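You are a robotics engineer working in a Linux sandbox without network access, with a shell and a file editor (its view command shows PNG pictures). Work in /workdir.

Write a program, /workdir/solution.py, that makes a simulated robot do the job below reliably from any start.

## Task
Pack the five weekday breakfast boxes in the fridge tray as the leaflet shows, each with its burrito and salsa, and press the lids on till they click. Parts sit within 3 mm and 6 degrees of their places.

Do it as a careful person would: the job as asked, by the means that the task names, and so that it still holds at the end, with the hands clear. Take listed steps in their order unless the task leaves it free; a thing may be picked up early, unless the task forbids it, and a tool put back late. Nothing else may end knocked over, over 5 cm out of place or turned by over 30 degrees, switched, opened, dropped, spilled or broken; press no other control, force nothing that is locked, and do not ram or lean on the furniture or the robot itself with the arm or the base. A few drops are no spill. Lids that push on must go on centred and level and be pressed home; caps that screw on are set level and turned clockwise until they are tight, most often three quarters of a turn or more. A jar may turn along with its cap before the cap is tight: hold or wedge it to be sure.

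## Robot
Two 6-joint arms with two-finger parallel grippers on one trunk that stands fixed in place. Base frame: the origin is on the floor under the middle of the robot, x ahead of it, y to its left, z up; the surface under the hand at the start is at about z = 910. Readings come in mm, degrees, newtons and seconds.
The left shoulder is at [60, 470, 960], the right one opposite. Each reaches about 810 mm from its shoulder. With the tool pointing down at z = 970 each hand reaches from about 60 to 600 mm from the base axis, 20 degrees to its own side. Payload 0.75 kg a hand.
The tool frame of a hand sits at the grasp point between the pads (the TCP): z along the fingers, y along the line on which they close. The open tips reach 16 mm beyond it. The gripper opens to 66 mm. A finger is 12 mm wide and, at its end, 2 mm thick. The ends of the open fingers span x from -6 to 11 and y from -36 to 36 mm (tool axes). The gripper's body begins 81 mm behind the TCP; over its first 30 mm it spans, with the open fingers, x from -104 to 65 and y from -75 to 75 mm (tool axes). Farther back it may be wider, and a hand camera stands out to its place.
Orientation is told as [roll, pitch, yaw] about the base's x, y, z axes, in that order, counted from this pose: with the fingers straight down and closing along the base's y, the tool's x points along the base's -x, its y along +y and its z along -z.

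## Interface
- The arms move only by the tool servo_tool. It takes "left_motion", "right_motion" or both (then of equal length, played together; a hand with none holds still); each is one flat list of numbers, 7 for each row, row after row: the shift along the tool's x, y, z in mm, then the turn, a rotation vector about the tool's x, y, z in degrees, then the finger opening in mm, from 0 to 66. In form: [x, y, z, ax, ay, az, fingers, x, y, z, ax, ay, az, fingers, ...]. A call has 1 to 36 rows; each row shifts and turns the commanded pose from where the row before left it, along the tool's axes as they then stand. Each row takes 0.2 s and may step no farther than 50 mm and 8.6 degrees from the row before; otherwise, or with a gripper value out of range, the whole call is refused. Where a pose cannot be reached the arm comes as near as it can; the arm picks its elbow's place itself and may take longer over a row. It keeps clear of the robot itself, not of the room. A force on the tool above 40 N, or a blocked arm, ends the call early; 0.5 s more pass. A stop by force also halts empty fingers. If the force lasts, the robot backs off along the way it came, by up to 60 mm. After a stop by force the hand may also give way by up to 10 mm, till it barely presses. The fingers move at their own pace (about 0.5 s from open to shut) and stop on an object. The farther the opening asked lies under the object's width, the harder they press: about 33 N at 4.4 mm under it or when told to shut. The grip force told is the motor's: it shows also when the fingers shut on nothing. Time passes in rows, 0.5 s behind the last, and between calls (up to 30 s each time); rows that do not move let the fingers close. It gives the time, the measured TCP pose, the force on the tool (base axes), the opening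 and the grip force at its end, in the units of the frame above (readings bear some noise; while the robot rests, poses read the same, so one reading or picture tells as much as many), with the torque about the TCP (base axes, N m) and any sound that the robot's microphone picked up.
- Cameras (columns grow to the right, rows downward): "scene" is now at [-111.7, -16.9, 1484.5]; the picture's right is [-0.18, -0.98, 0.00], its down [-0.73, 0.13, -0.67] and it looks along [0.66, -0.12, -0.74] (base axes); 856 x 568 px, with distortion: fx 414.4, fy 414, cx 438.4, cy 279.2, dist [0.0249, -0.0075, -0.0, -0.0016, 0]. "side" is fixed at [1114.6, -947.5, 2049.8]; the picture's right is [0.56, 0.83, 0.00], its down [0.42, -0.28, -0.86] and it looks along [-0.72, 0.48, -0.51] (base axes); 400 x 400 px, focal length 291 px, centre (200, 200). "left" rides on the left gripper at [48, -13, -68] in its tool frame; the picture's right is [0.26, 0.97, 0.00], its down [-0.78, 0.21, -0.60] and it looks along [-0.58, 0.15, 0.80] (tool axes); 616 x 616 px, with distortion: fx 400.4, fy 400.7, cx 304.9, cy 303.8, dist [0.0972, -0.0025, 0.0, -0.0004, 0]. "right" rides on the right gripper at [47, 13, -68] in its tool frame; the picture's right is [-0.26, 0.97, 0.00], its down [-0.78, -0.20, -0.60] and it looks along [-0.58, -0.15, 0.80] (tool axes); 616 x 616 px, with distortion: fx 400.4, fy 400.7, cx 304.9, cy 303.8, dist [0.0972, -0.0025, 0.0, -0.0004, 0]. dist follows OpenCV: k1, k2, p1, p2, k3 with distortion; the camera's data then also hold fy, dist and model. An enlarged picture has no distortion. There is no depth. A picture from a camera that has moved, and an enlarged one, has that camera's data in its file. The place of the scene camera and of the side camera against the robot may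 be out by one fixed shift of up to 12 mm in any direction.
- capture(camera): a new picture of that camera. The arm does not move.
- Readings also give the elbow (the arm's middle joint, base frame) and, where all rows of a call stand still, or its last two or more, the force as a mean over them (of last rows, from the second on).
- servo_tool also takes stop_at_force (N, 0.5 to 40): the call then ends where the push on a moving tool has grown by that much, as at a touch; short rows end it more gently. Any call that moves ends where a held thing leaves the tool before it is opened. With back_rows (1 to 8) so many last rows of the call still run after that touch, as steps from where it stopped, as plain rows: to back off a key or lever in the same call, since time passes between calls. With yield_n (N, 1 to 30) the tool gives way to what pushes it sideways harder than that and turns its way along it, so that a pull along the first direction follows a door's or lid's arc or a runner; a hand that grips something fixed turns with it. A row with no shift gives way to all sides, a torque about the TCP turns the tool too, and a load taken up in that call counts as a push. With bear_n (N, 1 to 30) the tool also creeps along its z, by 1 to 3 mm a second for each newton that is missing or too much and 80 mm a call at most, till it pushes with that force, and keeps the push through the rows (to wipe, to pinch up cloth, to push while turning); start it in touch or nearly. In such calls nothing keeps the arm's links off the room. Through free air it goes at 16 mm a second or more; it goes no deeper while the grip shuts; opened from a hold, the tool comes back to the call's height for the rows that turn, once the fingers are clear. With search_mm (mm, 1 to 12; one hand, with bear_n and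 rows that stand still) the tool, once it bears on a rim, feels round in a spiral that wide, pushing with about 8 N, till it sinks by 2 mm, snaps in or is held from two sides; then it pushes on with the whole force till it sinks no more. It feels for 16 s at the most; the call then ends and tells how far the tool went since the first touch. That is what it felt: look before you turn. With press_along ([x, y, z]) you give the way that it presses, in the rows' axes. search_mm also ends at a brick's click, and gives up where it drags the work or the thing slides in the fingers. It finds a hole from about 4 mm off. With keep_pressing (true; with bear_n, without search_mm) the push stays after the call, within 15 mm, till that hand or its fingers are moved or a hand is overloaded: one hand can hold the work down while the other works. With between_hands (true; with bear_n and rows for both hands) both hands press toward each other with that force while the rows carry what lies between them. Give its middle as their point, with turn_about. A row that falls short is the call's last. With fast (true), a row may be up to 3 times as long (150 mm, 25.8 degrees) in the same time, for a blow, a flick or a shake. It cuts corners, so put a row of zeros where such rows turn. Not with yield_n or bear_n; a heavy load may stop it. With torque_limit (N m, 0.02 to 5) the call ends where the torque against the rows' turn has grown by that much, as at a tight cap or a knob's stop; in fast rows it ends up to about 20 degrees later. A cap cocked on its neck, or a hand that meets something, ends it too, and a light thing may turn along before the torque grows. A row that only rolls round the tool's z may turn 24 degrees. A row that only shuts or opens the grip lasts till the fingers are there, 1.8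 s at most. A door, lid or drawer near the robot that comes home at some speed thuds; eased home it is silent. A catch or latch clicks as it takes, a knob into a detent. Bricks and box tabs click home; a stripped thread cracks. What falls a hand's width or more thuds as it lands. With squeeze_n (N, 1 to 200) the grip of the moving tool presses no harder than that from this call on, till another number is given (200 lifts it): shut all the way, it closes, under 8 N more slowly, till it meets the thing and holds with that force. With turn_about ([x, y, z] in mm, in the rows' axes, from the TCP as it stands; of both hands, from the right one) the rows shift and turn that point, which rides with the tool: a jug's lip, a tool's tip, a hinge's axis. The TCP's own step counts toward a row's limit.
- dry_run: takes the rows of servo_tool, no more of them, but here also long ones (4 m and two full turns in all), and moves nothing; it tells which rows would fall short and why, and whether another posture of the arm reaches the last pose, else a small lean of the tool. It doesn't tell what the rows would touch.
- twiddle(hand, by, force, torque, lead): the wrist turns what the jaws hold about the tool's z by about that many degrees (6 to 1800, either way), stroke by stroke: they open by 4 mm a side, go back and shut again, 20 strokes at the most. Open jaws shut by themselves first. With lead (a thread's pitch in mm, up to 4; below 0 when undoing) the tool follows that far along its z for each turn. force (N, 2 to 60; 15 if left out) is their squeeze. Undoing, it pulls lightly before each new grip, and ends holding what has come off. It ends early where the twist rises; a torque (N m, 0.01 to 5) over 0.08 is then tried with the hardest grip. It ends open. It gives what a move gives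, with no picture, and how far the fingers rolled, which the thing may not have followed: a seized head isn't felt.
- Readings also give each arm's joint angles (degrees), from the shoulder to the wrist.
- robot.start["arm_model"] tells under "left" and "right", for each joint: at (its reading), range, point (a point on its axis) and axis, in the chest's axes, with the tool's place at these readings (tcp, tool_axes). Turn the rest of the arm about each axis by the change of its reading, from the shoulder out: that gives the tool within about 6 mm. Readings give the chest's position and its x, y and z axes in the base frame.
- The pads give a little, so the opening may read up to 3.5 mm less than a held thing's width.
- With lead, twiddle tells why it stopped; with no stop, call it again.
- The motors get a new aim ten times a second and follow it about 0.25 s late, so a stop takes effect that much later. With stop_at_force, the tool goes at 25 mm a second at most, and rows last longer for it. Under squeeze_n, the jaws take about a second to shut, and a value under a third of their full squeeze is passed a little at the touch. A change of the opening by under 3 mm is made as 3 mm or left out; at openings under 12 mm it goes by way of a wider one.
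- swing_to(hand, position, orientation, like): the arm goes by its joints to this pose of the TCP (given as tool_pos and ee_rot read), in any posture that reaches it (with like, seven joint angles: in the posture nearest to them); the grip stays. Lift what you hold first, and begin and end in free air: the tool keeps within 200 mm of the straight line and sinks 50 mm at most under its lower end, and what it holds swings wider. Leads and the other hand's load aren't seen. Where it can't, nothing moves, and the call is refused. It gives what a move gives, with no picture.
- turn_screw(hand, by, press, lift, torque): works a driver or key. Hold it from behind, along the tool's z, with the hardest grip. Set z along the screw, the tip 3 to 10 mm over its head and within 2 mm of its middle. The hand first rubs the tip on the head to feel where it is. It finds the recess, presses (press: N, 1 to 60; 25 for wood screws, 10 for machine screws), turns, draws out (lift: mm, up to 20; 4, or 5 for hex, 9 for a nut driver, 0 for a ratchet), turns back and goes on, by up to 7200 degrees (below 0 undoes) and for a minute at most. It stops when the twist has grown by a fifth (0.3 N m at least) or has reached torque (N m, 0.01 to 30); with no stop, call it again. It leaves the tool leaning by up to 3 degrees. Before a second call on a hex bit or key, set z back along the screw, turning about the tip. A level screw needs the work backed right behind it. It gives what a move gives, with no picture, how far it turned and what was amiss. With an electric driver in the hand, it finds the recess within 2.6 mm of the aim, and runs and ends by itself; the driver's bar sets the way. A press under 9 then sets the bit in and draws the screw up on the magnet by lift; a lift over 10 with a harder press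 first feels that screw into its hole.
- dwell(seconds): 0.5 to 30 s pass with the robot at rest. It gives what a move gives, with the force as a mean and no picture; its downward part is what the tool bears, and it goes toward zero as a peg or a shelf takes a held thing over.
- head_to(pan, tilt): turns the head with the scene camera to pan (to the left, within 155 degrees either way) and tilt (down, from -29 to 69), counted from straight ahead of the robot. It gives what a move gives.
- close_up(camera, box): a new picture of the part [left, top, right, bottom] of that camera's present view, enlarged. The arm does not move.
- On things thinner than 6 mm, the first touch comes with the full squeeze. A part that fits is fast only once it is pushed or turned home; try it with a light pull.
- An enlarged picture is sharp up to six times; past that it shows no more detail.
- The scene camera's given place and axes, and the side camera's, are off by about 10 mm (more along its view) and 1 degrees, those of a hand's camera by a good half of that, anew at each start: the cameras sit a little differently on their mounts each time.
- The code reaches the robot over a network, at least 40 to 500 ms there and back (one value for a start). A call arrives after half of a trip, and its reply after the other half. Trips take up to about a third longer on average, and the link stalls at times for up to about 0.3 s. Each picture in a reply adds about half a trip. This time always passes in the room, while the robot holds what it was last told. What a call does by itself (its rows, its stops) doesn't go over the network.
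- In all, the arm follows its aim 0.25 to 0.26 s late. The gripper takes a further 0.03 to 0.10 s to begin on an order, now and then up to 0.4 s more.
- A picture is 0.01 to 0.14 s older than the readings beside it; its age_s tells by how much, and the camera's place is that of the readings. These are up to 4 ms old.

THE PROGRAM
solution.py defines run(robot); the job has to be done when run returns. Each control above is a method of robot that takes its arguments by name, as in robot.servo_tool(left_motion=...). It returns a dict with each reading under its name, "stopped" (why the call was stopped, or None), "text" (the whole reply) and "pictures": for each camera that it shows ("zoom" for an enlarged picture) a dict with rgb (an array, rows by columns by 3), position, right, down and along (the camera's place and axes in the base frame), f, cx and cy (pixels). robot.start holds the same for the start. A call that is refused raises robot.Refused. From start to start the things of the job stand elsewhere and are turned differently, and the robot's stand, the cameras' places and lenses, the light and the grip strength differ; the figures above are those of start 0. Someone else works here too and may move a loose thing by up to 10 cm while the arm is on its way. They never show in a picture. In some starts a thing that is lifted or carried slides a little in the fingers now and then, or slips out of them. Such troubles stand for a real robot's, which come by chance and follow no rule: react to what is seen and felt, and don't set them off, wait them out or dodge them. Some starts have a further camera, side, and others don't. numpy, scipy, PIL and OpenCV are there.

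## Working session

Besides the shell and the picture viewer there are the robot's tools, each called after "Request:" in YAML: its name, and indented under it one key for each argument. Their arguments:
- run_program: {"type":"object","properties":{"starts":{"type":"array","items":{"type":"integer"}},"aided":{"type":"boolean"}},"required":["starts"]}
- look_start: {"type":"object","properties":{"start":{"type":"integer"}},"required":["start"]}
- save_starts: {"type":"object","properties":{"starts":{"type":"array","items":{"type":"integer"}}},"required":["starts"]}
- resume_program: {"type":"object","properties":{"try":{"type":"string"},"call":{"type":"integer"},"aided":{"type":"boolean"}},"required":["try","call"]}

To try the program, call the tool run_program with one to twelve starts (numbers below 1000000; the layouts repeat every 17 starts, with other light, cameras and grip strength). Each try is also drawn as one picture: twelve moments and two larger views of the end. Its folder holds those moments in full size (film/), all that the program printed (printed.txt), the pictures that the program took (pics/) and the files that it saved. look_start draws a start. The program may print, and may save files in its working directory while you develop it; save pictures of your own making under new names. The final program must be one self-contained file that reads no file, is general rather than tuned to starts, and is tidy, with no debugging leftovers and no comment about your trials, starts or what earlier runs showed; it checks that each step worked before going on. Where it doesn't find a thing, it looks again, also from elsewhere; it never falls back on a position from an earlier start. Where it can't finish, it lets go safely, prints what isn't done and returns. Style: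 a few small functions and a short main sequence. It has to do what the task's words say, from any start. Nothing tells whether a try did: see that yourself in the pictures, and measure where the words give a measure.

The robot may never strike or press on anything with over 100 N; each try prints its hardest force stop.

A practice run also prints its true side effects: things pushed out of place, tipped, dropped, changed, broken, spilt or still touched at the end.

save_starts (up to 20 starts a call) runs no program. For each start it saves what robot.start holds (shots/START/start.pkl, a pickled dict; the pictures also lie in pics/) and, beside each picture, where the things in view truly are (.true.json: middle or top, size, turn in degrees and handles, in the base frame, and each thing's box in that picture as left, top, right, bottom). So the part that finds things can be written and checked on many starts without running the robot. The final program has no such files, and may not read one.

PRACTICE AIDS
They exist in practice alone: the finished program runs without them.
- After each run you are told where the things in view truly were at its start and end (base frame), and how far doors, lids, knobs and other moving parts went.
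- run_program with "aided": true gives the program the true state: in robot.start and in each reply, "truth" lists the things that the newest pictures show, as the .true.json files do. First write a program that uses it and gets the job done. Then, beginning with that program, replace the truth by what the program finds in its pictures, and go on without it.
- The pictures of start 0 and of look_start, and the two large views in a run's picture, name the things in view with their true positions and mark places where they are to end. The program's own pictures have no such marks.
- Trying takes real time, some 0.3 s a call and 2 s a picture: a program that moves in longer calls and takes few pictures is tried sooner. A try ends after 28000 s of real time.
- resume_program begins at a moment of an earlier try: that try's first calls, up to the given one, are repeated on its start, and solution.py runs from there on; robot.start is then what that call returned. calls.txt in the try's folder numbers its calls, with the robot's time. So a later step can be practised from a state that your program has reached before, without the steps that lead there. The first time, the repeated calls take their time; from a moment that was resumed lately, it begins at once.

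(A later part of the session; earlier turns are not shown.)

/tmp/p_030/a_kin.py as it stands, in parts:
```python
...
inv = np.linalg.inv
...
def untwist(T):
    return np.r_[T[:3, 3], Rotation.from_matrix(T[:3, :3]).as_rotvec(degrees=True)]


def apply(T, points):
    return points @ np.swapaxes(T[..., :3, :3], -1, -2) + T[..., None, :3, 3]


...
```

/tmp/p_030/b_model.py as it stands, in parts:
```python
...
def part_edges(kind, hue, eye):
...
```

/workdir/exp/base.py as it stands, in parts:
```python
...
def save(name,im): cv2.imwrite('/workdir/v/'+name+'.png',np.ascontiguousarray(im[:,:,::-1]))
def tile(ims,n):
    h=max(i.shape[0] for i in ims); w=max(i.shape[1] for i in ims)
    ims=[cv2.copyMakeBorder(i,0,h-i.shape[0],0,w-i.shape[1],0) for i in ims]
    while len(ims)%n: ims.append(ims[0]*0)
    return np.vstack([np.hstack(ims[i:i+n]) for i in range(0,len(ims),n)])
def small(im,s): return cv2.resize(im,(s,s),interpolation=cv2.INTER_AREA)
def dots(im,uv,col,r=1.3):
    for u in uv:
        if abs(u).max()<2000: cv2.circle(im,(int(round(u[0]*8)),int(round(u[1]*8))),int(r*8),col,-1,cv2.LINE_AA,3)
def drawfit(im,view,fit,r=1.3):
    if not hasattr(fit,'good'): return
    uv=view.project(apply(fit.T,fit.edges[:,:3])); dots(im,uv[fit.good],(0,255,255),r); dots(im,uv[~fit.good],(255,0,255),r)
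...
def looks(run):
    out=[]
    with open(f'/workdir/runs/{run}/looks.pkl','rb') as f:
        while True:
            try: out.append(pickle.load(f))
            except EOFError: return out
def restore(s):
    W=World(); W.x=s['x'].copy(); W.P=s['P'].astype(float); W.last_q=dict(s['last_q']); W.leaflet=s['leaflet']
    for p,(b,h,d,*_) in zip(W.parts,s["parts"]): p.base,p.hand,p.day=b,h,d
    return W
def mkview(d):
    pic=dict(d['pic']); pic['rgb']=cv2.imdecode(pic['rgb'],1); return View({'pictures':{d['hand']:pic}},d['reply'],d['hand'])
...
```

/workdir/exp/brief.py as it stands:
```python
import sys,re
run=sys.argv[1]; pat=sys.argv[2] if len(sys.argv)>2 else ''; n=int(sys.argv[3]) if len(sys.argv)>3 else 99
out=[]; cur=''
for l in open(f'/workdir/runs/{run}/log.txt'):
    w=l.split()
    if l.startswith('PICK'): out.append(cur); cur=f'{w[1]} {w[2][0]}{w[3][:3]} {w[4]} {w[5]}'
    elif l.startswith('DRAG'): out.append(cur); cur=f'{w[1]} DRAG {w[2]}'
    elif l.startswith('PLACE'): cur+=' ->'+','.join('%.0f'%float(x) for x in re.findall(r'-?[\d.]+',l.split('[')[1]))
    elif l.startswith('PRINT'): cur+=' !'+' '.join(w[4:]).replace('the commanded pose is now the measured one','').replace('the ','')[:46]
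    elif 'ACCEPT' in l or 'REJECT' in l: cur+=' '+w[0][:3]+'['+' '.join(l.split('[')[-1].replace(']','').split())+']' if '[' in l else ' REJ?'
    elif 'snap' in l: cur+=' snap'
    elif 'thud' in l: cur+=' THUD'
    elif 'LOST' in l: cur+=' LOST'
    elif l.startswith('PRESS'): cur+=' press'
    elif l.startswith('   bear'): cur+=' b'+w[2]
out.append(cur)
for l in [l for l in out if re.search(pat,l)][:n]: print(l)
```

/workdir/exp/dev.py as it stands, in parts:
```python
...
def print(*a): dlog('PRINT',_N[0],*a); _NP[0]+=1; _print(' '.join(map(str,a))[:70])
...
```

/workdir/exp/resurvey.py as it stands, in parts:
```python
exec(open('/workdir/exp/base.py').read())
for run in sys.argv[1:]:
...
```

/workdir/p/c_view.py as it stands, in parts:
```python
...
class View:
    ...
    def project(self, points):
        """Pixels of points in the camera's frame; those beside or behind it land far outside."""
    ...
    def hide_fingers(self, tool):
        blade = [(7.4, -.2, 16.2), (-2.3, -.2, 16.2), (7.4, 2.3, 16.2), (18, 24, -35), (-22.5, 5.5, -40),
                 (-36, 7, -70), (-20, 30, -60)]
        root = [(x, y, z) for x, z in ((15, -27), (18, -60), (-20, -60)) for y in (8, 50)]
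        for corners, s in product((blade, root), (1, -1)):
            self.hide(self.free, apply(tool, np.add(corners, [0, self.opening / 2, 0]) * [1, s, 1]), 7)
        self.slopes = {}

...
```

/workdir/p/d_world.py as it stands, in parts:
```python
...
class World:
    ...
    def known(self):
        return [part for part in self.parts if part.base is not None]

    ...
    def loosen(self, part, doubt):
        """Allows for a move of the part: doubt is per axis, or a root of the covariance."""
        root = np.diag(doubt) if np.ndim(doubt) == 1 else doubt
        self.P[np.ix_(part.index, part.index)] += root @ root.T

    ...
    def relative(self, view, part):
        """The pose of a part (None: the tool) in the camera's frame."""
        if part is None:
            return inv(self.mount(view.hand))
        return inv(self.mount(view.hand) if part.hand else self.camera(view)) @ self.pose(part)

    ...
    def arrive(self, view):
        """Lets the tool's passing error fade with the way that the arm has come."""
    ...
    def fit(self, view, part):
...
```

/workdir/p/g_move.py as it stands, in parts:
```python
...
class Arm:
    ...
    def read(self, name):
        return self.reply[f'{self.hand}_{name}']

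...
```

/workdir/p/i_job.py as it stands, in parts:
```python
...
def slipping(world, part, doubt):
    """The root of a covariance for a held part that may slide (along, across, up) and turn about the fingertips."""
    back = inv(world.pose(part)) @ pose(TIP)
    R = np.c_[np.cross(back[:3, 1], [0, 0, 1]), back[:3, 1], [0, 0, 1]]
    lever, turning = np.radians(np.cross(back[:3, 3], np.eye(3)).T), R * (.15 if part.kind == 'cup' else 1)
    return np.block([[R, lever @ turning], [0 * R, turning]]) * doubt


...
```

```bash
cd /workdir && for s in 34 36 40 41 43 46 47 50 22; do echo == $s; python3 exp/brief.py 032_start$s '!|REJ|LOST|THUD|DRAG' | sed -E 's/( ACC\[[^]]*\]){3}$//' | cut -c1-190; done
```

```text
== 34
341 rbur (362,159,910,173) L3/35 !stopped in row 8 (left hand): held thing left 
466 rcup (334,-267,909,-8) R0/51 ->502,100,918,0 REJ[-1.4 1.5 0. -0.5]
636 DRAG (781,-464,910,100)
658 DRAG (695,-479,910,102)
703 clid (350,2,909,-90) L-30/35 ->559,100,942,0 !clear lid does not go down REJ[1.9 -2. 0.7 0.1]
743 rbox (560,99,916,0) L-60/28 ->558,101,915,0 ACC[-0.6 -0.7 0.7 -0.1] ACC[-0.5 -1.1 0.6 -0.2] ACC[2.1 1. -0.7 -0.3] REJ[3.9 0.1 0.7 0.1]
801 clid (353,1,910,90) L-30/28 ->557,100,943,0 press b20 snap !boxes are packed and their lids have clicked.
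== 36
93 gbox (321,349,910,-79) L30/35 LOST !green box has moved
339 rbur (357,157,910,-5) L3/41 ->583,84,918,0 REJ[1.6 -0.9 -0.1 -0.7]
359 rbur (584,82,918,-0) L3/41 !fingers did not get down at red burrito
384 rbur (585,83,918,-1) L3/46 !fingers did not get down at red burrito
412 rbur (585,84,919,-1) L3/28 !fingers did not get down at red burrito
437 rbur (586,80,918,0) L3/35 ->583,84,918,1 REJ[-0.1 -2.9 -0.2 -0.1]
462 rbur (583,81,918,0) L3/41 ->583,84,918,1 REJ[-0.8 -2.6 -0.3 -0.5]
493 rbur (582,82,918,0) L3/41 ->583,84,918,1 REJ[-1.6 -2.8 -0.2 -0.1]
683 clid (643,-411,910,92) R45/41 !clear lid has slipped
707 clid (642,-410,910,92) R45/46 !clear lid has slipped
835 DRAG (769,-439,910,66)
889 clid (350,40,909,90) L-30/35 ->558,85,943,1 press snap b20 !boxes are packed and their lids have clicked.
== 40
320 gbur (519,441,910,-90) L3/55 ->583,5,918,0 REJ[-2.2 -1.1 -0.6 0.5]
369 rbur (339,157,910,-1) L3/41 LOST !red burrito has moved
481 rcup (319,-211,910,0) R0/46 !red cup has moved
516 clid (550,-403,910,87) R-30/28 ->557,-253,942,-1 !clear lid does not go down
665 DRAG (758,-518,911,61)
713 clid (349,0,910,90) L-30/35 ->558,90,942,0 press b20 snap !boxes are packed and their lids have clicked.
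== 41
347 rbur (361,143,909,172) L3/41 ->586,76,918,-1 REJ[0.8 -1.2 -0.1 -0.]
369 rbur (587,75,918,179) L3/41 !fingers did not get down at red burrito
396 rbur (587,75,918,179) L3/46 !fingers did not get down at red burrito
584 clid (625,-428,911,89) R45/35 ->556,-182,942,-1 press b20 b28 b32 !a lid did not click
700 clid (307,-532,910,84) R-30/46 ->559,-10,943,-1 !clear lid does not go down
767 DRAG (751,-410,910,116)
812 clid (351,-0,909,-90) L-30/35 ->561,78,943,-1 press snap b20 !boxes are packed and their lids have clicked.
== 43
437 rcup (370,-202,909,-10) R0/35 ->516,1,919,0 REJ[-0.7 -2. -0.4 -0.2]
635 DRAG (770,-429,911,69)
682 clid (386,1,909,90) L-30/35 ->572,85,943,0 press snap b20 !boxes are packed and their lids have clicked.
== 46
66 bbox (505,-11,925,90) R-15/35 !stopped in row 8 (right hand): held thing left
268 rbur (339,94,910,1) L3/20 !stopped in row 8 (left hand): held thing left 
329 gbur (341,155,910,-2) L3/35 !stopped in row 8 (left hand): held thing left 
385 rcup (392,-125,910,11) R0/35 !stopped in row 7 (right hand): held thing left
681 DRAG (732,-392,910,78)
732 clid (349,39,910,90) L-30/28 ->553,205,942,0 press b20 snap !boxes are packed and their lids have clicked.
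== 47
117 ybox (796,435,910,103) Lp81/41 ->520,440,910,90 !yellow box does not go down
308 rbur (348,100,910,-2) L3/41 ->582,62,919,1 REJ[1.6 -0.8 -0.5 0.4]
329 rbur (584,62,919,2) L3/41 !fingers did not get down at red burrito
353 rbur (584,61,919,2) L3/46 !fingers did not get down at red burrito
379 rbur (584,61,919,2) L3/51 !fingers did not get down at red burrito
543 rcup (307,-123,910,4) L0/35 !stopped in row 8 (left hand): held thing left 
660 clid (636,-306,910,90) R-30/46 ->559,-23,943,2 !clear lid does not go down
862 clid (310,-0,910,90) L-30/28 ->552,234,943,1 press snap b20 !boxes are packed and their lids have clicked.
== 50
 LOST
147 ybox (742,246,910,-31) L-45/35 LOST !yellow box has moved
273 gbur (362,-141,910,-1) R3/28 !stopped in row 9 (right hand): held thing left
289 gbur (363,-140,910,-1) R3/35 ->580,-159,918,0 REJ[0.6 2.6 -0.1 0.2]
309 gbur (581,-157,918,0) R3/28 !fingers did not get down at green burrito
430 rcup (388,-223,910,4) R0/28 !stopped in row 11 (right hand): held thing lef
556 clid (539,-409,910,93) R-30/28 !clear lid has slipped
578 clid (536,-410,910,92) R-30/35 ->556,-244,944,1 !clear lid does not go down
609 clid (540,-409,910,92) R-30/20 !clear lid has slipped !MON lid, TUE lid, WED lid, THU lid, FRI lid
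== 22
156 ybox (773,265,910,-136) Lp81/41 !fingers missed yellow box
256 rbox (436,287,910,-90) L0/35 ->550,109,915,0 !red box has slipped
320 gbur (335,-150,910,-3) R3/28 !stopped in row 11 (right hand): held thing lef
628 clid (342,-505,910,93) R-60/46 ->550,23,942,0 !clear lid does not go down
686 DRAG (716,-429,910,85)
731 clid (349,40,909,90) L-30/28 ->551,108,942,0 press b20 snap !boxes are packed and their lids have clicked.
```

```bash
cd /workdir && awk '/^PICK 745/{f=1} f' runs/032_start38/log.txt | cut -c1-200 | head -90
```

```text
PICK 745 clear lid (436,-528,911,87) R-30/35
  look 747 r t=1898 clid:0.98/65
   settle 747 1.2 n 0 d=421
   settle 748 0.7 n 0 d=421
   stroke 749 0 -0.1 n 1 [-0.7 -0.2 -0.  -0.7 -0.1  0.2] F [0.2, 0.6, -1.0]
   fingers 750 0 -> 54.7 13.3 2.0s
  look 752 r t=1910 
   load 752 1.00/45 held [ 0.3 -0.2 -0.4 -0.   0.3  0.2] op 54.7
PLACE 752 clear lid [554.  -81.  942.8] 0
   ~ 753 cup[498, -244, 940][0, 1, 0] box[557, -244, 932][0, 1, 0] bur[583, -243, 941][0, 1, 0]
  look 754 r t=1917 
   settle 755 0.6 n 1 d=547
   ~ 756 box[556, -73, 932][1, 0, 0] bur[582, -72, 941][0, 1, 0] cup[499, -73, 940][2, 1, 0]
   stroke 756 12 7.3 n 1 [ 1.2  0.8 -0.6  1.2  1.   0.6] F [-1.8, -1.5, 2.5]
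   ~ 758 cup[497, -73, 941][-2, 0, 1]
   ~ 760 cup[499, -74, 940][2, -1, -1]
   settle 761 1.1 n 5 d=547
   ~ 762 box[556, -74, 932][0, -1, 0] bur[582, -73, 941][0, -1, 0] cup[500, -73, 940][1, 1, 0] bur[584, -243, 941][1, 0, 0]
   ~ 763 box[557, -73, 932][1, 1, 0] bur[583, -72, 941][1, 1, 0] cup[500, -72, 940][0, 1, 0]
   stroke 763 -0.5 14.3 n 2 [ 3.3  1.6 -1.1  3.3  2.9  1.1] F [-2.3, -0.3, 7.8]
TROUBLE in place the clear lid does not go down
PRINT 763 Trying again: the clear lid does not go down
RECOVER 763 
   ~ 764 cup[501, -72, 940][1, 0, 0]
   ~ 765 cup[498, 12, 940][-1, 0, 0] cup[498, -248, 940][0, -4, 0] cup[501, -73, 940][0, -1, 0] box[556, -248, 932][-1, -4, 0] bur[583, -247, 941][-1, -4, 0]
   ! 765 servo_tool None ['heard: pop']
   settle 766 0.5 n 1 d=421
   stroke 767 1 0.8 n 1 [-1.4  0.2  0.6  0.2  0.1 -0.6] F [-2.6, -0.6, 2.7]
   fingers 768 60.4 -> 60.5 0.1 1.7s
INSPECT 770 [ 437.3 -486.9]
  look 772 r t=1964 clid:1.00/50 +clear lid(434,-531,910,88)
ADVANCE 772
REVIEW 773 2
  look 775 r t=1972 gtra:1.00/106 ybox:0.99/73
   ACCEPT yellow box 2 [1.4 0.3 0.6 0.7] [1.4 0.3 0.6 0.7]
   REJECT red burrito 2 [ 2.6  2.1 -0.1  0.1] [ 1.2  1.5 -0.7 -0.6]
ADVANCE 775
PICK 776 red burrito (582,-79,918,-0) R3/41
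  look 778 r t=1978 gtra:1.00/28 ybox:1.00/73 rbur:1.00/37
   settle 779 1.0 n 1 d=567
   settle 780 0.6 n 0 d=567
   stroke 782 0 6.1 n 2 [0.  0.5 0.  0.1 0.5 0.1] F [-2.3, -2.4, 2.0]
   ~ 783 box[557, -74, 932][0, -1, 0] cup[500, -73, 940][-1, 0, 0]
   settle 785 0.6 n 2 d=567
   ~ 786 box[557, -73, 932][0, 1, 0] cup[501, -73, 940][1, 0, 0]
   ~ 787 cup[499, 12, 940][1, 0, 0] cup[501, -72, 940][0, 1, 0]
   stroke 789 0 4.9 n 4 [1.1 2.2 0.  1.5 2.2 0.6] F [-3.8, -1.9, 7.0]
   settle 791 0.7 n 1 d=567
   ~ 793 box[557, -72, 932][0, 1, 0] bur[583, -71, 941][0, 1, 0] cup[501, -71, 940][0, 1, 0]
   ~ 794 cup[501, -70, 940][0, 1, 0]
   stroke 795 0 5.4 n 4 [2.5 2.6 0.  2.6 2.6 0.6] F [-4.8, -2.5, 10.9]
TROUBLE in pick the fingers did not get down at the red burrito
PRINT 795 Trying again: the fingers did not get down at the red burrito
RECOVER 795 
   ~ 796 bur[583, -72, 941][0, -1, 0] cup[501, -72, 940][0, -2, 0]
   fingers 796 60.4 -> 60.5 0.2 1.6s
INSPECT 798 [574.5 -76.4]
  look 800 r t=2023 gtra:0.99/83 obox:0.91/47 ybox:0.95/106 rbur:1.00/30
ADVANCE 800
RECOVER 800 
PRINT 801 Not done: WED burrito, MON lid, TUE lid, WED lid
  grey tray 545.1 -81.0 909.8 -0.5  None
  red box 556.0 91.3 916.8 -0.4  0
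  orange box 554.5 4.6 916.4 -0.4  1
  yellow box 555.3 -80.1 916.3 -0.1  2
  green box 552.9 -166.5 916.2 -0.6  3
  blue box 552.7 -253.2 917.3 -0.8  4
  red burrito 579.6 -252.0 919.5 -1.3  4
  green burrito 579.9 3.4 918.5 179.3  1
  red burrito 581.3 -79.0 918.2 -0.4  None
  green burrito 578.6 -166.7 918.6 -0.9  3
  red burrito 581.9 89.8 918.9 0.1  0
  red cup 498.7 91.3 919.3 69.1  0
  red cup 498.1 5.4 918.8 70.4  1
  green cup 499.0 -79.2 918.8 89.8  2
  green cup 496.1 -166.8 919.0 9.9  3
  red cup 494.8 -252.1 919.8 -121.2  4
  clear lid 552.3 -167.4 942.6 179.2  3
  clear lid 553.4 -252.8 943.7 -1.1  4
  clear lid 783.8 -409.2 910.1 118.9  None
  clear lid 433.6 -530.9 909.8 88.0  None
  clear lid 323.9 -506.8 909.7 95.6  None
```

```bash
cd /workdir && awk '/^PICK 713/{f=1} /^PICK 745/{f=0} f' runs/032_start38/log.txt | cut -c1-200; cat > /tmp/v.py <<'E'
exec(open('/workdir/exp/base.py').read())
run=sys.argv[1]; ns=list(map(int,sys.argv[2:])); ims=[]
for d in looks(run):
    if d['n'] in ns:
        im=cv2.imdecode(d['pic']['rgb'],1); cv2.putText(im,str(d['n']),(5,25),0,.8,(255,255,0),2); ims.append(small(im,480))
        print(d['n'],[(t['name'][-3:],t['centre'],t['tilt']) for t in d['truth'] if t['tilt'] not in (0,90)])
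save('a',tile(ims,3))
E
cp /tmp/v.py exp/pics.py; python3 exp/pics.py 032_start38 712 723 744 754 775 800
```

```text
PICK 713 clear lid (648,-438,910,101) R45/46
  look 715 r t=1823 clid:0.91/68
   settle 716 0.9 n 1 d=597
   settle 717 0.4 n 0 d=597
   stroke 721 0 0.1 n 4 [ 0.1  0.2  0.   0.2 -0.   0.2] F [-4.5, -1.6, -0.9]
   fingers 722 0 -> 54.7 14.2 1.8s
  look 724 r t=1841 
   load 724 0.98/43 held [ 0.6  0.2  0.1  0.3  0.1 -0. ] op 54.4
PLACE 724 clear lid [ 553.  -166.5  942.6] -1
  look 726 r t=1848 
   settle 728 0.9 n 2 d=511
   stroke 729 12 -3.8 n 1 [-1.3 -1.1 -0.  -1.3 -0.4  0. ] F [1.2, 1.1, -1.2]
   settle 730 0.5 n 1 d=511
   ~ 731 bur[581, -160, 941][0, -1, 0] cup[498, -160, 940][0, -1, 0] box[554, -160, 932][-1, -1, 0]
   stroke 731 -0.5 1.8 n 1 [-0.7 -0.6  0.1 -0.7 -1.3 -0.1] F [-2.5, -2.8, -1.4]
   fingers 732 62.2 -> 62.3 0.1 1.8s
   result [-0.6 -0.9 -0.   0.1 -0.1 -0.2]
SHUT 734 3 clicks 0
PRESS 734 (552,-167,943,179)
   settle 737 0.9 n 1 d=551
   stroke 738 12 -3.1 n 1 [0.6 0.1 0.  0.8 0.2 0.2] F [3.5, 2.5, 1.0]
   settle 738 0.8 n 0 d=551
   touch Rp0/20 None [ 552.3 -167.4  972.3]
   stroke 739 1 0.7 n 1 [ 0.2 -0.3  0.   0.3 -0.3  0.2] F [-2.9, -2.6, -2.2]
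   ~ 740 box[555, -160, 932][1, 0, 0]
   ! 740 servo_tool None ['heard: snap']
   bear 740 20 tip [ 552.6 -167.5  974.4] by [0.1 0.2 0.5] [-3.8, -1.8, 0.2]
   stroke 741 12 -1.9 n 1 [-0.1 -0.1  0.   0.1 -0.1  0.1] F [2.1, 0.7, 0.6]
ADVANCE 742
REVIEW 743 2
  look 745 r t=1890 gtra:1.00/100 ybox:1.00/91
   ACCEPT yellow box 2 [0.6 0.1 0.6 0.7] [0.6 0.1 0.6 0.7]
   ACCEPT red burrito 2 [ 1.6  1.4  0.  -0.2] [ 1.   1.  -0.6 -0.9]
   ACCEPT green cup 2 [-1.  -0.5  0.5  0.3] [-1.5  0.1 -0.  -0.3]
754 []
775 [('cup', [504.0, -179.0, 947.0], 44), ('box', [556.0, -169.0, 945.0], 46)]
800 [('cup', [504.0, -179.0, 947.0], 44), ('box', [556.0, -169.0, 945.0], 46)]
```

```bash
cd /workdir && python3 exp/pics.py 032_start38 726 745 752 754 772 775; python3 - <<'E'
exec(open('/workdir/exp/base.py').read())
for d in looks('032_start38'):
    if d['n'] in (726,745,754,775): print(d['n'],[(t['name'][-3:],t['centre'],t['tilt']) for t in d['truth'] if 450<t['centre'][0]<620 and t['centre'][1]<-50 and 'cup' not in t['name']])
E
```

```text
726 []
745 []
752 []
754 []
772 [('cup', [504.0, -179.0, 947.0], 44), ('box', [556.0, -169.0, 945.0], 46)]
775 [('cup', [504.0, -179.0, 947.0], 44), ('box', [556.0, -169.0, 945.0], 46)]
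726 [('ray', [547.0, -74.0, 918.0], 0), ('ito', [581.0, -159.0, 941.0], 90), ('box', [555.0, -73.0, 932.0], 0), ('ito', [582.0, -73.0, 941.0], 90), ('box', [555.0, -159.0, 932.0], 0), ('box', [557.0, -245.0, 932.0], 0), ('ito', [583.0, -244.0, 941.0], 90)]
745 [('ray', [547.0, -74.0, 918.0], 0), ('ito', [581.0, -160.0, 941.0], 90), ('box', [555.0, -73.0, 932.0], 0), ('ito', [582.0, -73.0, 941.0], 90), ('box', [555.0, -160.0, 932.0], 0), ('box', [557.0, -245.0, 932.0], 0), ('ito', [583.0, -244.0, 941.0], 90)]
754 [('ray', [547.0, -74.0, 918.0], 0), ('ito', [581.0, -160.0, 941.0], 90), ('box', [555.0, -73.0, 932.0], 0), ('ito', [582.0, -73.0, 941.0], 90), ('box', [555.0, -160.0, 932.0], 0), ('box', [557.0, -244.0, 932.0], 0), ('ito', [583.0, -243.0, 941.0], 90)]
775 [('ray', [547.0, -74.0, 918.0], 0), ('ito', [583.0, -178.0, 948.0], 90), ('box', [557.0, -73.0, 932.0], 0), ('ito', [583.0, -72.0, 941.0], 90), ('box', [556.0, -169.0, 945.0], 46), ('box', [556.0, -248.0, 932.0], 0), ('ito', [583.0, -247.0, 941.0], 90)]
```

View /workdir/v/a.png

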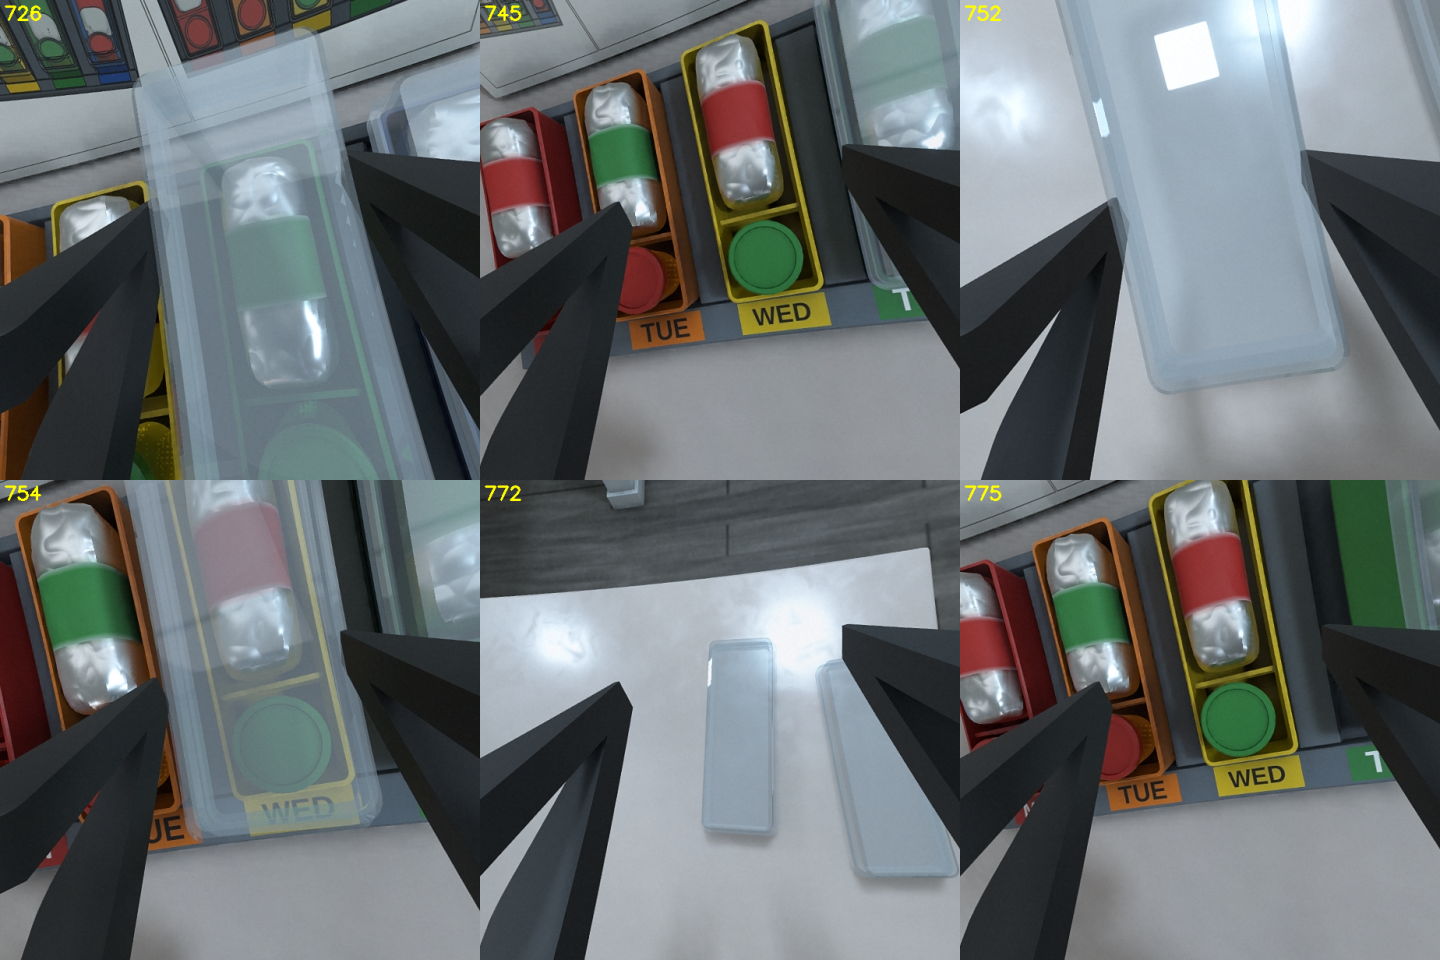

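```bash
cd /workdir && cat > exp/ctx.py <<'E'
# prints the log from the PICK before each match of a pattern up to the match (+k lines)
import sys,re
pat=sys.argv[1]; k=int(sys.argv[2])
for run in sys.argv[3:]:
    L=open(f'/workdir/runs/{run}/log.txt').read().split('\n')
    for i,l in enumerate(L):
        if re.search(pat,l):
            j=max(n for n in range(i) if L[n].startswith(('PICK','DRAG'))); print('==',run)
            for m in L[j:i+1+k]:
                if not m.startswith(('TROUBLE','PRINT','RECOVER')): print(re.sub(r' +',' ',m)[:170])
E
python3 exp/ctx.py 'TROUBLE in place the clear lid does not go' 0 032_start{34,40,41,47,50,22}
```

```text
== 032_start34
PICK 703 clear lid (350,2,909,-90) L-30/35
 look 706 l t=1606 clid:0.97/72
 settle 707 0.6 n 1 d=449
 settle 711 0.4 n 3 d=449
 stroke 712 0 1.2 n 1 [-0.7 0.5 0. -0.7 0.6 0.3] F [-1.0, 0.6, -0.7]
 fingers 713 0 -> 54.5 14.5 1.4s
 look 715 l t=1620 
 load 715 1.00/44 held [0.3 0. 0.6 0.1 0. 0.1] op 54.5
PLACE 715 clear lid [558.7 99.9 942.5] 0
 look 718 l t=1635 
 settle 719 0.4 n 1 d=532
 stroke 720 12 -0.0 n 1 [-1.1 -0.8 -0.1 -1.1 -1.3 0.1] F [5.1, -5.4, 1.1]
 settle 721 0.7 n 1 d=532
 ~ 723 box[557, 97, 932][1, 0, 0] bur[584, 98, 941][1, 0, 0] cup[500, 97, 940][1, 0, 0] box[555, -160, 932][0, -1, 0]
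 ~ 724 cup[500, 96, 940][0, -1, 0] cup[499, -159, 940][0, -1, 0]
 ~ 725 tra[547, -74, 918][1, 0, 0] box[557, 96, 932][0, -1, 0] cup[501, 96, 940][1, 0, 0]
 stroke 725 -0.5 4.8 n 4 [ 2. -1. 0.9 2. -0.6 -0.9] F [-3.4, 1.6, 6.6]
== 032_start40
PICK 516 clear lid (550,-403,910,87) R-30/28
 look 519 r t=1197 clid:0.96/67 clid:1.00/29
 settle 519 0.5 n 0 d=513
 settle 520 0.4 n 0 d=513
 stroke 521 0 -0.7 n 1 [-0.1 0.1 -0. -0.1 0.4 0.2] F [0.7, 0.6, -0.2]
 fingers 522 0 -> 54.9 14.4 1.5s
 look 524 r t=1207 
 load 524 0.89/44 held [-0. -0.1 -0.2 0. -0.5 -0. ] op 54.7
PLACE 524 clear lid [ 557. -252.6 942.2] -1
 look 527 r t=1222 
 settle 529 0.2 n 2 d=464
 stroke 530 12 0.3 n 1 [ 0.1 0.2 0.2 0.1 -0.3 -0.2] F [0.3, 0.5, -1.5]
 settle 530 0.4 n 0 d=464
 ~ 531 box[553, -259, 932][1, 1, 0] bur[578, -260, 941][0, 1, 0]
 ~ 532 cup[497, -259, 940][1, 0, 0]
 ~ 533 bur[579, -260, 941][1, 0, 0] cup[497, -258, 940][0, 1, 0]
 ~ 534 box[554, -259, 932][1, 0, 0] cup[498, -258, 940][1, 0, 0]
 stroke 534 -0.5 4.8 n 4 [ 2.4 1.3 0.7 2.4 0.4 -0.7] F [-2.1, -1.7, 6.9]
== 032_start41
PICK 700 clear lid (307,-532,910,84) R-30/46
 look 703 r t=1672 clid:1.00/72
 settle 704 0.6 n 1 d=356
 settle 705 0.9 n 0 d=356
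 stroke 706 0 0.5 n 1 [-0.6 -0.4 0. -0.6 -0.6 -0.1] F [1.6, -2.4, -0.4]
 fingers 707 0 -> 54.7 12.8 1.6s
 look 709 r t=1687 
 load 709 0.98/46 held [-0.3 -0.1 0.1 -0. -0.1 -0.1] op 54.7
PLACE 709 clear lid [559.2 -9.5 942.9] -1
 ! 710 servo_tool None ['the right upper arm leant on something, up to 6 N']
 look 712 r t=1703 
 settle 714 0.4 n 2 d=580
 stroke 715 12 -3.5 n 1 [ 0. 1.5 -0.3 -0. 1. 0.3] F [5.7, 8.7, 0.6]
 settle 718 0.7 n 3 d=580
 ~ 720 box[561, -3, 932][1, 0, 0] bur[585, -2, 941][1, 0, 0]
 ~ 721 cup[504, -1, 940][1, 1, 0] box[561, -2, 932][0, 1, 0] bur[586, -1, 941][1, 1, 0]
 ~ 722 box[562, -2, 932][1, 0, 0]
 stroke 722 -0.5 5.3 n 4 [ 1.4 3.1 0.9 1.4 1.5 -0.9] F [-3.8, -5.7, 0.9]
== 032_start47
PICK 660 clear lid (636,-306,910,90) R-30/46
 look 663 r t=1643 clid:0.97/76
 settle 663 0.7 n 0 d=584
 settle 665 0.9 n 1 d=584
 stroke 667 0 0.0 n 2 [-1.1 0.6 0. -1.1 0.5 -0.1] F [1.6, 0.1, -1.4]
 fingers 668 0 -> 54.7 14.4 1.8s
 look 670 r t=1657 
 load 670 1.00/42 held [-0.2 -0.4 -1. -0.1 0.2 -0.5] op 54.5
PLACE 670 clear lid [559.1 -23. 943.2] 2
 look 673 r t=1673 
 settle 675 0.9 n 2 d=555
 ~ 676 cup[498, -28, 940][0, 1, 0]
 stroke 676 12 0.2 n 1 [-0.1 1.5 0.5 -0.1 1.7 -0.5] F [0.0, -0.1, -2.0]
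 settle 677 0.9 n 1 d=555
 ~ 678 bur[582, -25, 941][0, 1, 0]
 stroke 679 -0.5 6.6 n 2 [ 0.3 0.2 0.8 0.3 0.4 -0.8] F [-1.5, 0.1, 2.4]
== 032_start50
PICK 578 clear lid (536,-410,910,92) R-30/35
 look 581 r t=1316 clid:1.00/70
 settle 581 0.9 n 0 d=512
 settle 582 0.8 n 0 d=512
 stroke 584 0 0.6 n 2 [ 1.4 -0.6 0. 1.4 -0.5 0. ] F [2.3, -0.7, 1.0]
 fingers 585 0 -> 54.7 15.3 1.5s
 look 587 r t=1327 
 load 587 0.95/44 held [ 2.4 0.1 -0.9 0.2 0.9 0.2] op 54.5
PLACE 587 clear lid [ 556.2 -244.4 943.5] 1
 look 590 r t=1343 
 settle 591 0.4 n 1 d=439
 stroke 592 12 -0.5 n 1 [ 0. -0.9 0. 0. -0.2 -0. ] F [-1.1, 0.2, -1.3]
 settle 593 0.4 n 1 d=439
 ~ 594 cup[499, -244, 940][0, 1, 0] box[556, -245, 932][1, 0, 0] bur[581, -243, 941][0, 1, 0]
 ~ 595 box[555, -245, 932][-1, 0, 0] bur[582, -243, 941][1, 0, 0]
 stroke 595 -0.5 6.2 n 2 [ 2.4 0.6 0.3 2.4 0.5 -0.3] F [-1.4, -1.6, 3.9]
== 032_start22
PICK 628 clear lid (342,-505,910,93) R-60/46
 look 630 r t=1410 clid:0.98/57
 settle 631 0.3 n 1 d=348
 settle 632 0.2 n 0 d=348
 stroke 633 0 0.5 n 1 [-0.4 -0.1 0. -0.4 -0.1 -0.2] F [-0.7, 1.3, -0.5]
 fingers 634 0 -> 54.3 13.4 1.6s
 look 636 r t=1424 
 load 636 0.97/33 held [-0.2 -0.2 -0.3 0. 0.1 0.2] op 54.5
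PLACE 636 clear lid [550.2 22.6 942.5] 0
 look 638 r t=1430 gtra:1.00/32
 settle 639 0.4 n 1 d=586
 stroke 640 12 -0.6 n 1 [-0.9 -1. -0. -0.9 0.3 0. ] F [-1.0, -1.5, -1.6]
 settle 644 0.8 n 4 d=586
 ~ 645 box[552, 27, 932][-1, -1, 0] bur[578, 27, 941][0, -1, 0]
 ~ 646 box[553, 27, 932][1, 0, 0]
 ~ 647 bur[578, 28, 941][0, 1, 0]
 ~ 648 cup[497, 27, 940][1, 0, 0] box[553, 28, 932][0, 1, 0] bur[579, 28, 941][1, 0, 0]
 stroke 648 -0.5 4.9 n 4 [ 0.4 0.4 -0.7 0.4 1.4 0.7] F [3.1, 6.2, 3.9]
```

```bash
cd /workdir && cat > exp/loads.py <<'E'
import sys,re,glob,numpy as np
for run in sorted(glob.glob(f'/workdir/runs/{sys.argv[1]}*')):
    k=0
    for l in open(run+'/log.txt'):
        if l.startswith('PICK'): k=0; cur=' '.join(l.split()[2:])
        if l.startswith('   load'):
            k+=1; v=np.array(l.split('[')[1].split(']')[0].split(),float); m=l.split()[2]
            if np.abs(v[:3]).max()>2.2 or np.abs(v[3:5]).max()>3 or m=='None' or float(m.split('/')[0])<.76: print(run[-2:],l.split()[1],cur,'#%d'%k,m,v,l.split()[-1])
E
python3 exp/loads.py 032; python3 exp/ctx.py 'PRINT.*held thing left' 0 032_start{34,38,46,47,50,22} | grep -E '^(==|PICK| fingers| ~| !)' | cut -c1-150
```

```text
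22 90 blue box (502,21,924,90) R-45/35 #2 0.73/41 [-0.   0.  -0.1  0.   0.   0. ] 55.9
22 190 yellow box (797,333,910,-136) Lp81/41 #1 None [-0.  0.  0.  0.  0.  0.] 1.7
22 192 yellow box (797,333,910,-136) Lp81/41 #2 None [-0.  0.  0.  0.  0.  0.] 1.7
22 196 yellow box (797,333,910,-136) Lp81/41 #3 None [-0.  0.  0.  0.  0.  0.] 1.7
22 215 yellow box (441,440,910,180) Lp-81/41 #1 1.00/24 [-0.3  0.1 -3.4  0.1  2.6  0.1] 1.7
22 267 red box (436,287,910,-90) L0/35 #2 0.29/42 [ 0. -0. -0. -0. -0. -0.] 54.3
22 352 green burrito (339,-107,910,-3) R3/35 #3 0.69/36 [ 0.  0. -0.  0.  0. -0.] 40.1
22 520 red cup (447,-347,910,-18) R0/51 #3 0.75/36 [-0.  0.  0. -0. -0. -0.] 41.6
34 152 yellow box (737,280,910,99) Lp81/41 #1 None [ 0.  0.  0.  0. -0. -0.] 1.9
34 154 yellow box (737,280,910,99) Lp81/41 #2 None [ 0.  0.  0.  0. -0. -0.] 1.9
34 159 yellow box (737,280,910,99) Lp81/41 #3 None [ 0.  0.  0.  0. -0. -0.] 1.9
34 182 yellow box (513,-31,925,92) R-30/35 #2 1.00/52 [-2.  -0.   1.2 -0.1  3.9 -0. ] 55.9
34 458 red cup (372,-192,909,-9) R0/35 #2 0.70/37 [-0.  0.  0.  0.  0. -0.] 41.0
34 479 red cup (334,-267,909,-8) R0/51 #3 0.72/36 [ 0. -0. -0.  0.  0.  0.] 41.3
34 499 red cup (501,101,918,73) L0/35 #2 0.81/37 [ 0.3  0.3 -2.3  0.1 -0.1 -0. ] 41.3
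34 752 red box (560,99,916,0) L-60/28 #1 0.63/43 [ 0.  0. -0.  0. -0. -0.] 56.4
34 754 red box (560,99,916,0) L-60/28 #2 0.58/43 [ 0.  0. -0.  0. -0. -0.] 56.6
34 760 red box (560,99,916,0) L-60/28 #3 0.89/36 [-2.9  0.5 -4.4  0.1  4.3  0.4] 56.4
36 84 blue box (511,41,925,91) R-45/41 #3 0.74/47 [ 0.1 -0.   0.  -0.  -0.  -0. ] 56.8
36 154 orange box (636,251,910,-103) Lp81/35 #1 1.00/21 [ 1.6 -0.3 -3.2  0.4 -2.3  0.3] 1.8
36 181 yellow box (787,238,910,32) Lp-81/51 #1 1.00/31 [-1.3  0.4 -5.1  0.3  3.7  0.1] 1.8
36 473 red burrito (583,81,918,0) L3/41 #1 0.95/44 [ 2.3  0.9 -1.3  0.4 -1.8 -0.2] 42.8
36 532 red burrito (582,82,918,1) L3/41 #3 0.98/43 [ 2.3  0.8 -1.6  0.4 -2.9  0.2] 42.8
36 615 red cup (331,-212,910,-0) R0/35 #2 0.67/36 [-0.  0. -0.  0.  0. -0.] 41.3
36 636 red cup (309,-280,910,-0) R0/46 #2 0.70/37 [ 0. -0.  0.  0.  0. -0.] 41.3
36 639 red cup (309,-280,910,-0) R0/46 #3 0.72/36 [ 0. -0. -0.  0.  0. -0.] 41.3
36 694 clear lid (643,-411,910,92) R45/41 #1 0.35/45 [-0. -0.  0.  0.  0.  0.] 54.9
36 730 clear lid (642,-410,910,92) R45/46 #1 0.35/48 [ 0. -0. -0.  0.  0.  0.] 54.9
38 183 yellow box (506,-36,925,89) R-15/35 #3 0.75/69 [-1.  -0.1  0.6 -0.3  2.2 -0.5] 56.9
38 204 orange box (644,290,910,-95) Lp-56/35 #1 1.00/29 [ 0.3 -2.  -1.9 -3.2  0.2 -0.2] 1.8
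38 244 orange box (645,289,910,-96) Lp-56/41 #1 1.00/30 [-0.1 -2.5 -1.1 -3.4 -0.   0.1] 1.8
38 625 red cup (318,-217,910,8) R0/35 #3 0.74/35 [ 0. -0. -0.  0.  0. -0.] 41.0
38 662 red cup (501,94,919,79) L0/35 #1 0.75/36 [-0.  0.  0. -0.  0.  0.] 41.8
40 199 orange box (724,414,910,98) Lp-81/41 #1 1.00/28 [-1.7 -1.1 -3.9  0.1  3.2 -0.2] 1.9
40 224 red box (429,319,910,-89) L0/35 #2 0.93/43 [ 0.   0.1  2.3  0.2 -0.6 -0.3] 56.3
40 474 red cup (319,-211,910,0) R0/35 #3 0.73/37 [ 0. -0.  0. -0.  0.  0.] 41.5
40 501 red cup (381,-206,910,1) R0/51 #2 0.73/37 [-0.  0. -0. -0. -0.  0.] 41.1
40 695 clear lid (684,-476,910,56) R-30/35 #1 0.78/45 [-3.   0.  -6.9 -1.   9.3  0.7] 54.7
40 697 clear lid (684,-476,910,56) R-30/35 #2 1.00/49 [-1.2 -0.1 -4.1  0.5  4.1 -0.5] 54.2
41 216 orange box (629,330,910,-87) L-60/35 #2 0.75/40 [-0. -0.  0.  0.  0.  0.] 56.6
41 220 orange box (629,330,910,-87) L-60/35 #3 0.72/40 [ 0. -0. -0.  0.  0.  0.] 56.6
41 596 clear lid (625,-428,911,89) R45/35 #1 0.84/50 [-2.8 -0.1  0.   0.2 -0.9  0.2] 54.7
41 652 clear lid (624,-424,910,89) R-30/28 #1 0.86/44 [-0.4  0.2  3.7 -0.1 -0.7  0.5] 54.7
41 795 clear lid (677,-445,910,121) R45/46 #1 0.81/47 [-3.3 -0.  -0.1 -0.9  3.2 -0.1] 54.7
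41 798 clear lid (677,-445,910,121) R45/46 #2 1.00/44 [ 1.9 -0.5  4.3  0.1 -2.9 -0.5] 54.7
43 147 yellow box (734,296,910,-130) Lp81/35 #1 None [-0.  0.  0.  0. -0. -0.] 1.8
43 150 yellow box (734,296,910,-130) Lp81/35 #2 None [-0.  0.  0.  0. -0. -0.] 1.8
43 153 yellow box (734,296,910,-130) Lp81/35 #3 None [-0.  0.  0.  0. -0. -0.] 1.8
43 171 yellow box (519,440,910,-0) Lp-81/51 #1 1.00/29 [-0.7 -1.  -5.6 -0.2  4.  -0.2] 1.8
43 202 orange box (605,283,910,-87) L-60/35 #3 0.72/46 [ 0. -0. -0.  0.  0.  0.] 56.9
43 431 green cup (311,-348,910,5) R0/35 #3 0.75/36 [-0. -0. -0.  0.  0.  0.] 41.5
43 450 red cup (370,-202,909,-10) R0/35 #3 0.64/36 [ 0. -0.  0.  0.  0.  0.] 41.5
43 470 red cup (516,-1,919,-100) R0/41 #3 0.72/36 [-0.  0. -0.  0.  0. -0.] 41.4
43 547 clear lid (632,-409,910,90) R45/35 #1 0.81/54 [-0.5 -0.4 -3.1  0.9 -2.9  0.6] 54.1
46 51 blue box (522,377,910,-89) L15/41 #1 1.00/65 [ 4.3 -0.7 -5.  -1.3 -6.9 -0.1] 56.5
46 54 blue box (522,377,910,-89) L15/41 #2 0.97/58 [ 1.6  0.4  1.8  0.6 -4.3  0.3] 56.1
46 115 green box (353,401,910,-92) Lp-81/41 #1 1.00/28 [-0.7 -0.1 -3.8  0.5  2.6 -0.1] 1.8
46 139 yellow box (765,351,910,-157) Lp81/41 #1 1.00/20 [ 1.2  0.4 -4.1  0.4 -3.   0.1] 1.8
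46 432 green cup (324,-183,910,-0) R0/35 #2 0.89/38 [-0.1  0.4 -3.2 -0.2  0.   0. ] 41.1
46 715 clear lid (659,-375,909,66) R-30/35 #2 1.00/42 [ 0.2 -0.2 -4.1 -0.2  0.7 -0.3] 54.3
47 100 green box (335,418,910,-83) Lp-81/41 #1 1.00/27 [-0.4 -0.  -3.5 -0.1  2.5  0.2] 1.8
47 128 yellow box (796,435,910,103) Lp81/41 #1 None [-0.  0.  0.  0.  0. -0.] 1.8
47 132 yellow box (796,435,910,103) Lp81/41 #2 None [-0.  0.  0.  0.  0. -0.] 1.9
47 135 yellow box (796,435,910,103) Lp81/41 #3 None [-0.  0.  0.  0.  0. -0.] 1.9
47 169 yellow box (796,437,910,105) Lp81/41 #1 None [-0.  0.  0. -0.  0.  0.] 1.8
47 173 yellow box (796,437,910,105) Lp81/41 #2 None [-0.  0.  0. -0.  0.  0.] 1.9
47 178 yellow box (796,437,910,105) Lp81/41 #3 None [-0.  0.  0. -0.  0.  0.] 1.9
47 614 red cup (310,0,910,110) L0/28 #2 0.68/37 [ 0.  0.  0. -0.  0. -0.] 41.5
47 791 clear lid (441,-426,910,97) R-30/28 #1 1.00/41 [-2.5 -0.1  0.1 -0.2  0.  -0.1] 54.5
50 140 green box (507,-30,924,90) R-15/35 #3 0.63/70 [ 0. -0.  0.  0. -0. -0.] 56.8
50 190 yellow box (441,440,910,-29) Lp-81/46 #1 1.00/21 [-1.5  0.2 -3.9  0.2  2.7  0.2] 1.8
50 478 green cup (463,-335,910,-3) R0/28 #2 0.70/37 [-0.  0.  0. -0. -0. -0.] 41.4
50 521 red cup (310,-211,910,-8) R0/35 #2 0.67/36 [ 0. -0. -0.  0.  0.  0.] 41.2
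50 548 red cup (378,-337,910,5) R0/51 #3 0.75/36 [-0.  0. -0.  0.  0.  0.] 41.2
50 567 clear lid (539,-409,910,93) R-30/28 #1 0.35/46 [ 0. -0.  0. -0. -0. -0.] 54.5
50 587 clear lid (536,-410,910,92) R-30/35 #1 0.95/44 [ 2.4  0.1 -0.9  0.2  0.9  0.2] 54.5
50 618 clear lid (540,-409,910,92) R-30/20 #1 0.35/45 [ 0. -0.  0.  0.  0.  0.] 54.5
== 032_start34
PICK 341 red burrito (362,159,910,173) L3/35
 fingers 346 0 -> 40.3 9.9 2.0s
 ~ 347 bur[359, 157, 931][0, -1, 0]
 ! 347 servo_tool stopped in row 8 (left hand): the held thing left the tool; the commanded pose is now the measured one ['stopped in row 8 (left hand
== 032_start38
PICK 306 green burrito (338,-159,910,-1) R3/28
 ~ 313 bur[340, -153, 931][1, 0, 0]
 fingers 313 0 -> 40.0 9.5 2.2s
 ~ 317 box[556, -245, 932][1, 1, 0] bur[583, -244, 941][2, 1, 0]
 ! 317 servo_tool stopped in row 8 (right hand): the held thing left the tool; the commanded pose is now the measured one ['stopped in row 8 (right ha
== 032_start46
PICK 66 blue box (505,-11,925,90) R-15/35
 ~ 74 box[508, -4, 942][2, 0, 1]
 fingers 74 0 -> 56.8 22.8 1.5s
 ! 75 servo_tool stopped in row 8 (right hand): the held thing left the tool; the commanded pose is now the measured one ['stopped in row 8 (right han
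== 032_start46
PICK 268 red burrito (339,94,910,1) L3/20
 fingers 274 0 -> 40.3 9.2 2.0s
 ~ 275 bur[340, 98, 931][1, 0, 0]
 ! 275 servo_tool stopped in row 8 (left hand): the held thing left the tool; the commanded pose is now the measured one ['stopped in row 8 (left hand
== 032_start46
PICK 329 green burrito (341,155,910,-2) L3/35
 fingers 334 0 -> 40.0 9.7 2.0s
 ! 335 servo_tool stopped in row 8 (left hand): the held thing left the tool; the commanded pose is now the measured one ['stopped in row 8 (left hand
== 032_start46
PICK 385 red cup (392,-125,910,11) R0/35
 ~ 391 cup[395, -120, 930][0, -1, 0]
 fingers 391 0 -> 41.1 9.7 2.0s
 ~ 392 cup[405, -123, 930][10, -3, 0]
 ! 392 servo_tool stopped in row 7 (right hand): the held thing left the tool; the commanded pose is now the measured one ['stopped in row 7 (right ha
== 032_start47
PICK 543 red cup (307,-123,910,4) L0/35
 fingers 552 0 -> 41.4 9.1 2.3s
 ~ 553 cup[303, -117, 930][-1, 9, 0]
 ! 553 servo_tool stopped in row 8 (left hand): the held thing left the tool; the commanded pose is now the measured one ['stopped in row 8 (left hand
== 032_start50
PICK 273 green burrito (362,-141,910,-1) R3/28
 ~ 279 bur[362, -140, 931][0, 1, 0]
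 fingers 279 0 -> 40.0 11.9 2.0s
 ! 280 servo_tool stopped in row 9 (right hand): the held thing left the tool; the commanded pose is now the measured one ['stopped in row 9 (right ha
== 032_start50
PICK 430 red cup (388,-223,910,4) R0/28
 ~ 438 cup[386, -223, 930][-1, 0, 0]
 fingers 438 0 -> 41.4 11.9 2.0s
 ~ 439 cup[380, -225, 930][-6, -2, 0]
 ! 439 servo_tool stopped in row 11 (right hand): the held thing left the tool; the commanded pose is now the measured one ['stopped in row 11 (right 
== 032_start22
PICK 320 green burrito (335,-150,910,-3) R3/28
 fingers 328 0 -> 40.1 9.6 2.0s
 ! 329 servo_tool stopped in row 11 (right hand): the held thing left the tool; the commanded pose is now the measured one ['stopped in row 11 (right 
```

```bash
cd /workdir && cat > exp/inhand.py <<'E'
# refits the held part in given looks with a wide leeway and draws prior (red) and fit
exec(open('/workdir/exp/base.py').read())
ims=[]
for a in sys.argv[1:]:
    run,n=a.split(':')
    for d in looks(run):
        if d['n']==int(n):
            W=restore(d['world']); v=mkview(d); im=cv2.imdecode(d['pic']['rgb'],1); W.arrive(v); v.hide_fingers(W.relative(v,None))
            p=[p for p in W.known() if p.hand==v.hand][0]; T=W.relative(v,p)
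            dots(im,v.project(apply(T,part_edges(p.kind,p.hue,inv(T)[:3,3])[:,:3])),(255,0,0),1.5)
            W.loosen(p,slipping(W,p,[5,.3,5,1,8,1])); f=W.fit(v,p); drawfit(im,v,f,2)
            print(a,p,'%.2f/%d'%(f.match,f.seen),untwist(inv(T)@f.T)); cv2.putText(im,a[-6:],(5,25),0,.8,(255,255,0),2); ims.append(im)
save('a',tile(ims,min(3,len(ims))))
E
python3 exp/inhand.py 032_start38:752 032_start38:754 032_start36:694 032_start50:567 032_start50:587 032_start40:695
```

```text
032_start38:752 clear lid 0.94/47 [ 2.77  0.89 -5.38 -0.18  0.27  0.21]
032_start38:754 clear lid 0.56/45 [-6.55  1.85 -5.89 -0.3   1.8  -0.13]
032_start36:694 clear lid 0.35/45 [ 3.97 -0.23 -0.32  1.86  0.    0.88]
032_start50:567 clear lid 0.81/52 [19.66  1.06 -2.37  6.59 -1.24 -0.35]
032_start50:587 clear lid 0.93/44 [ 2.59  0.11 -0.95  0.38  1.04  0.16]
032_start40:695 clear lid 0.93/45 [-3.22  0.06 -8.03  0.03 13.56 -0.05]
```

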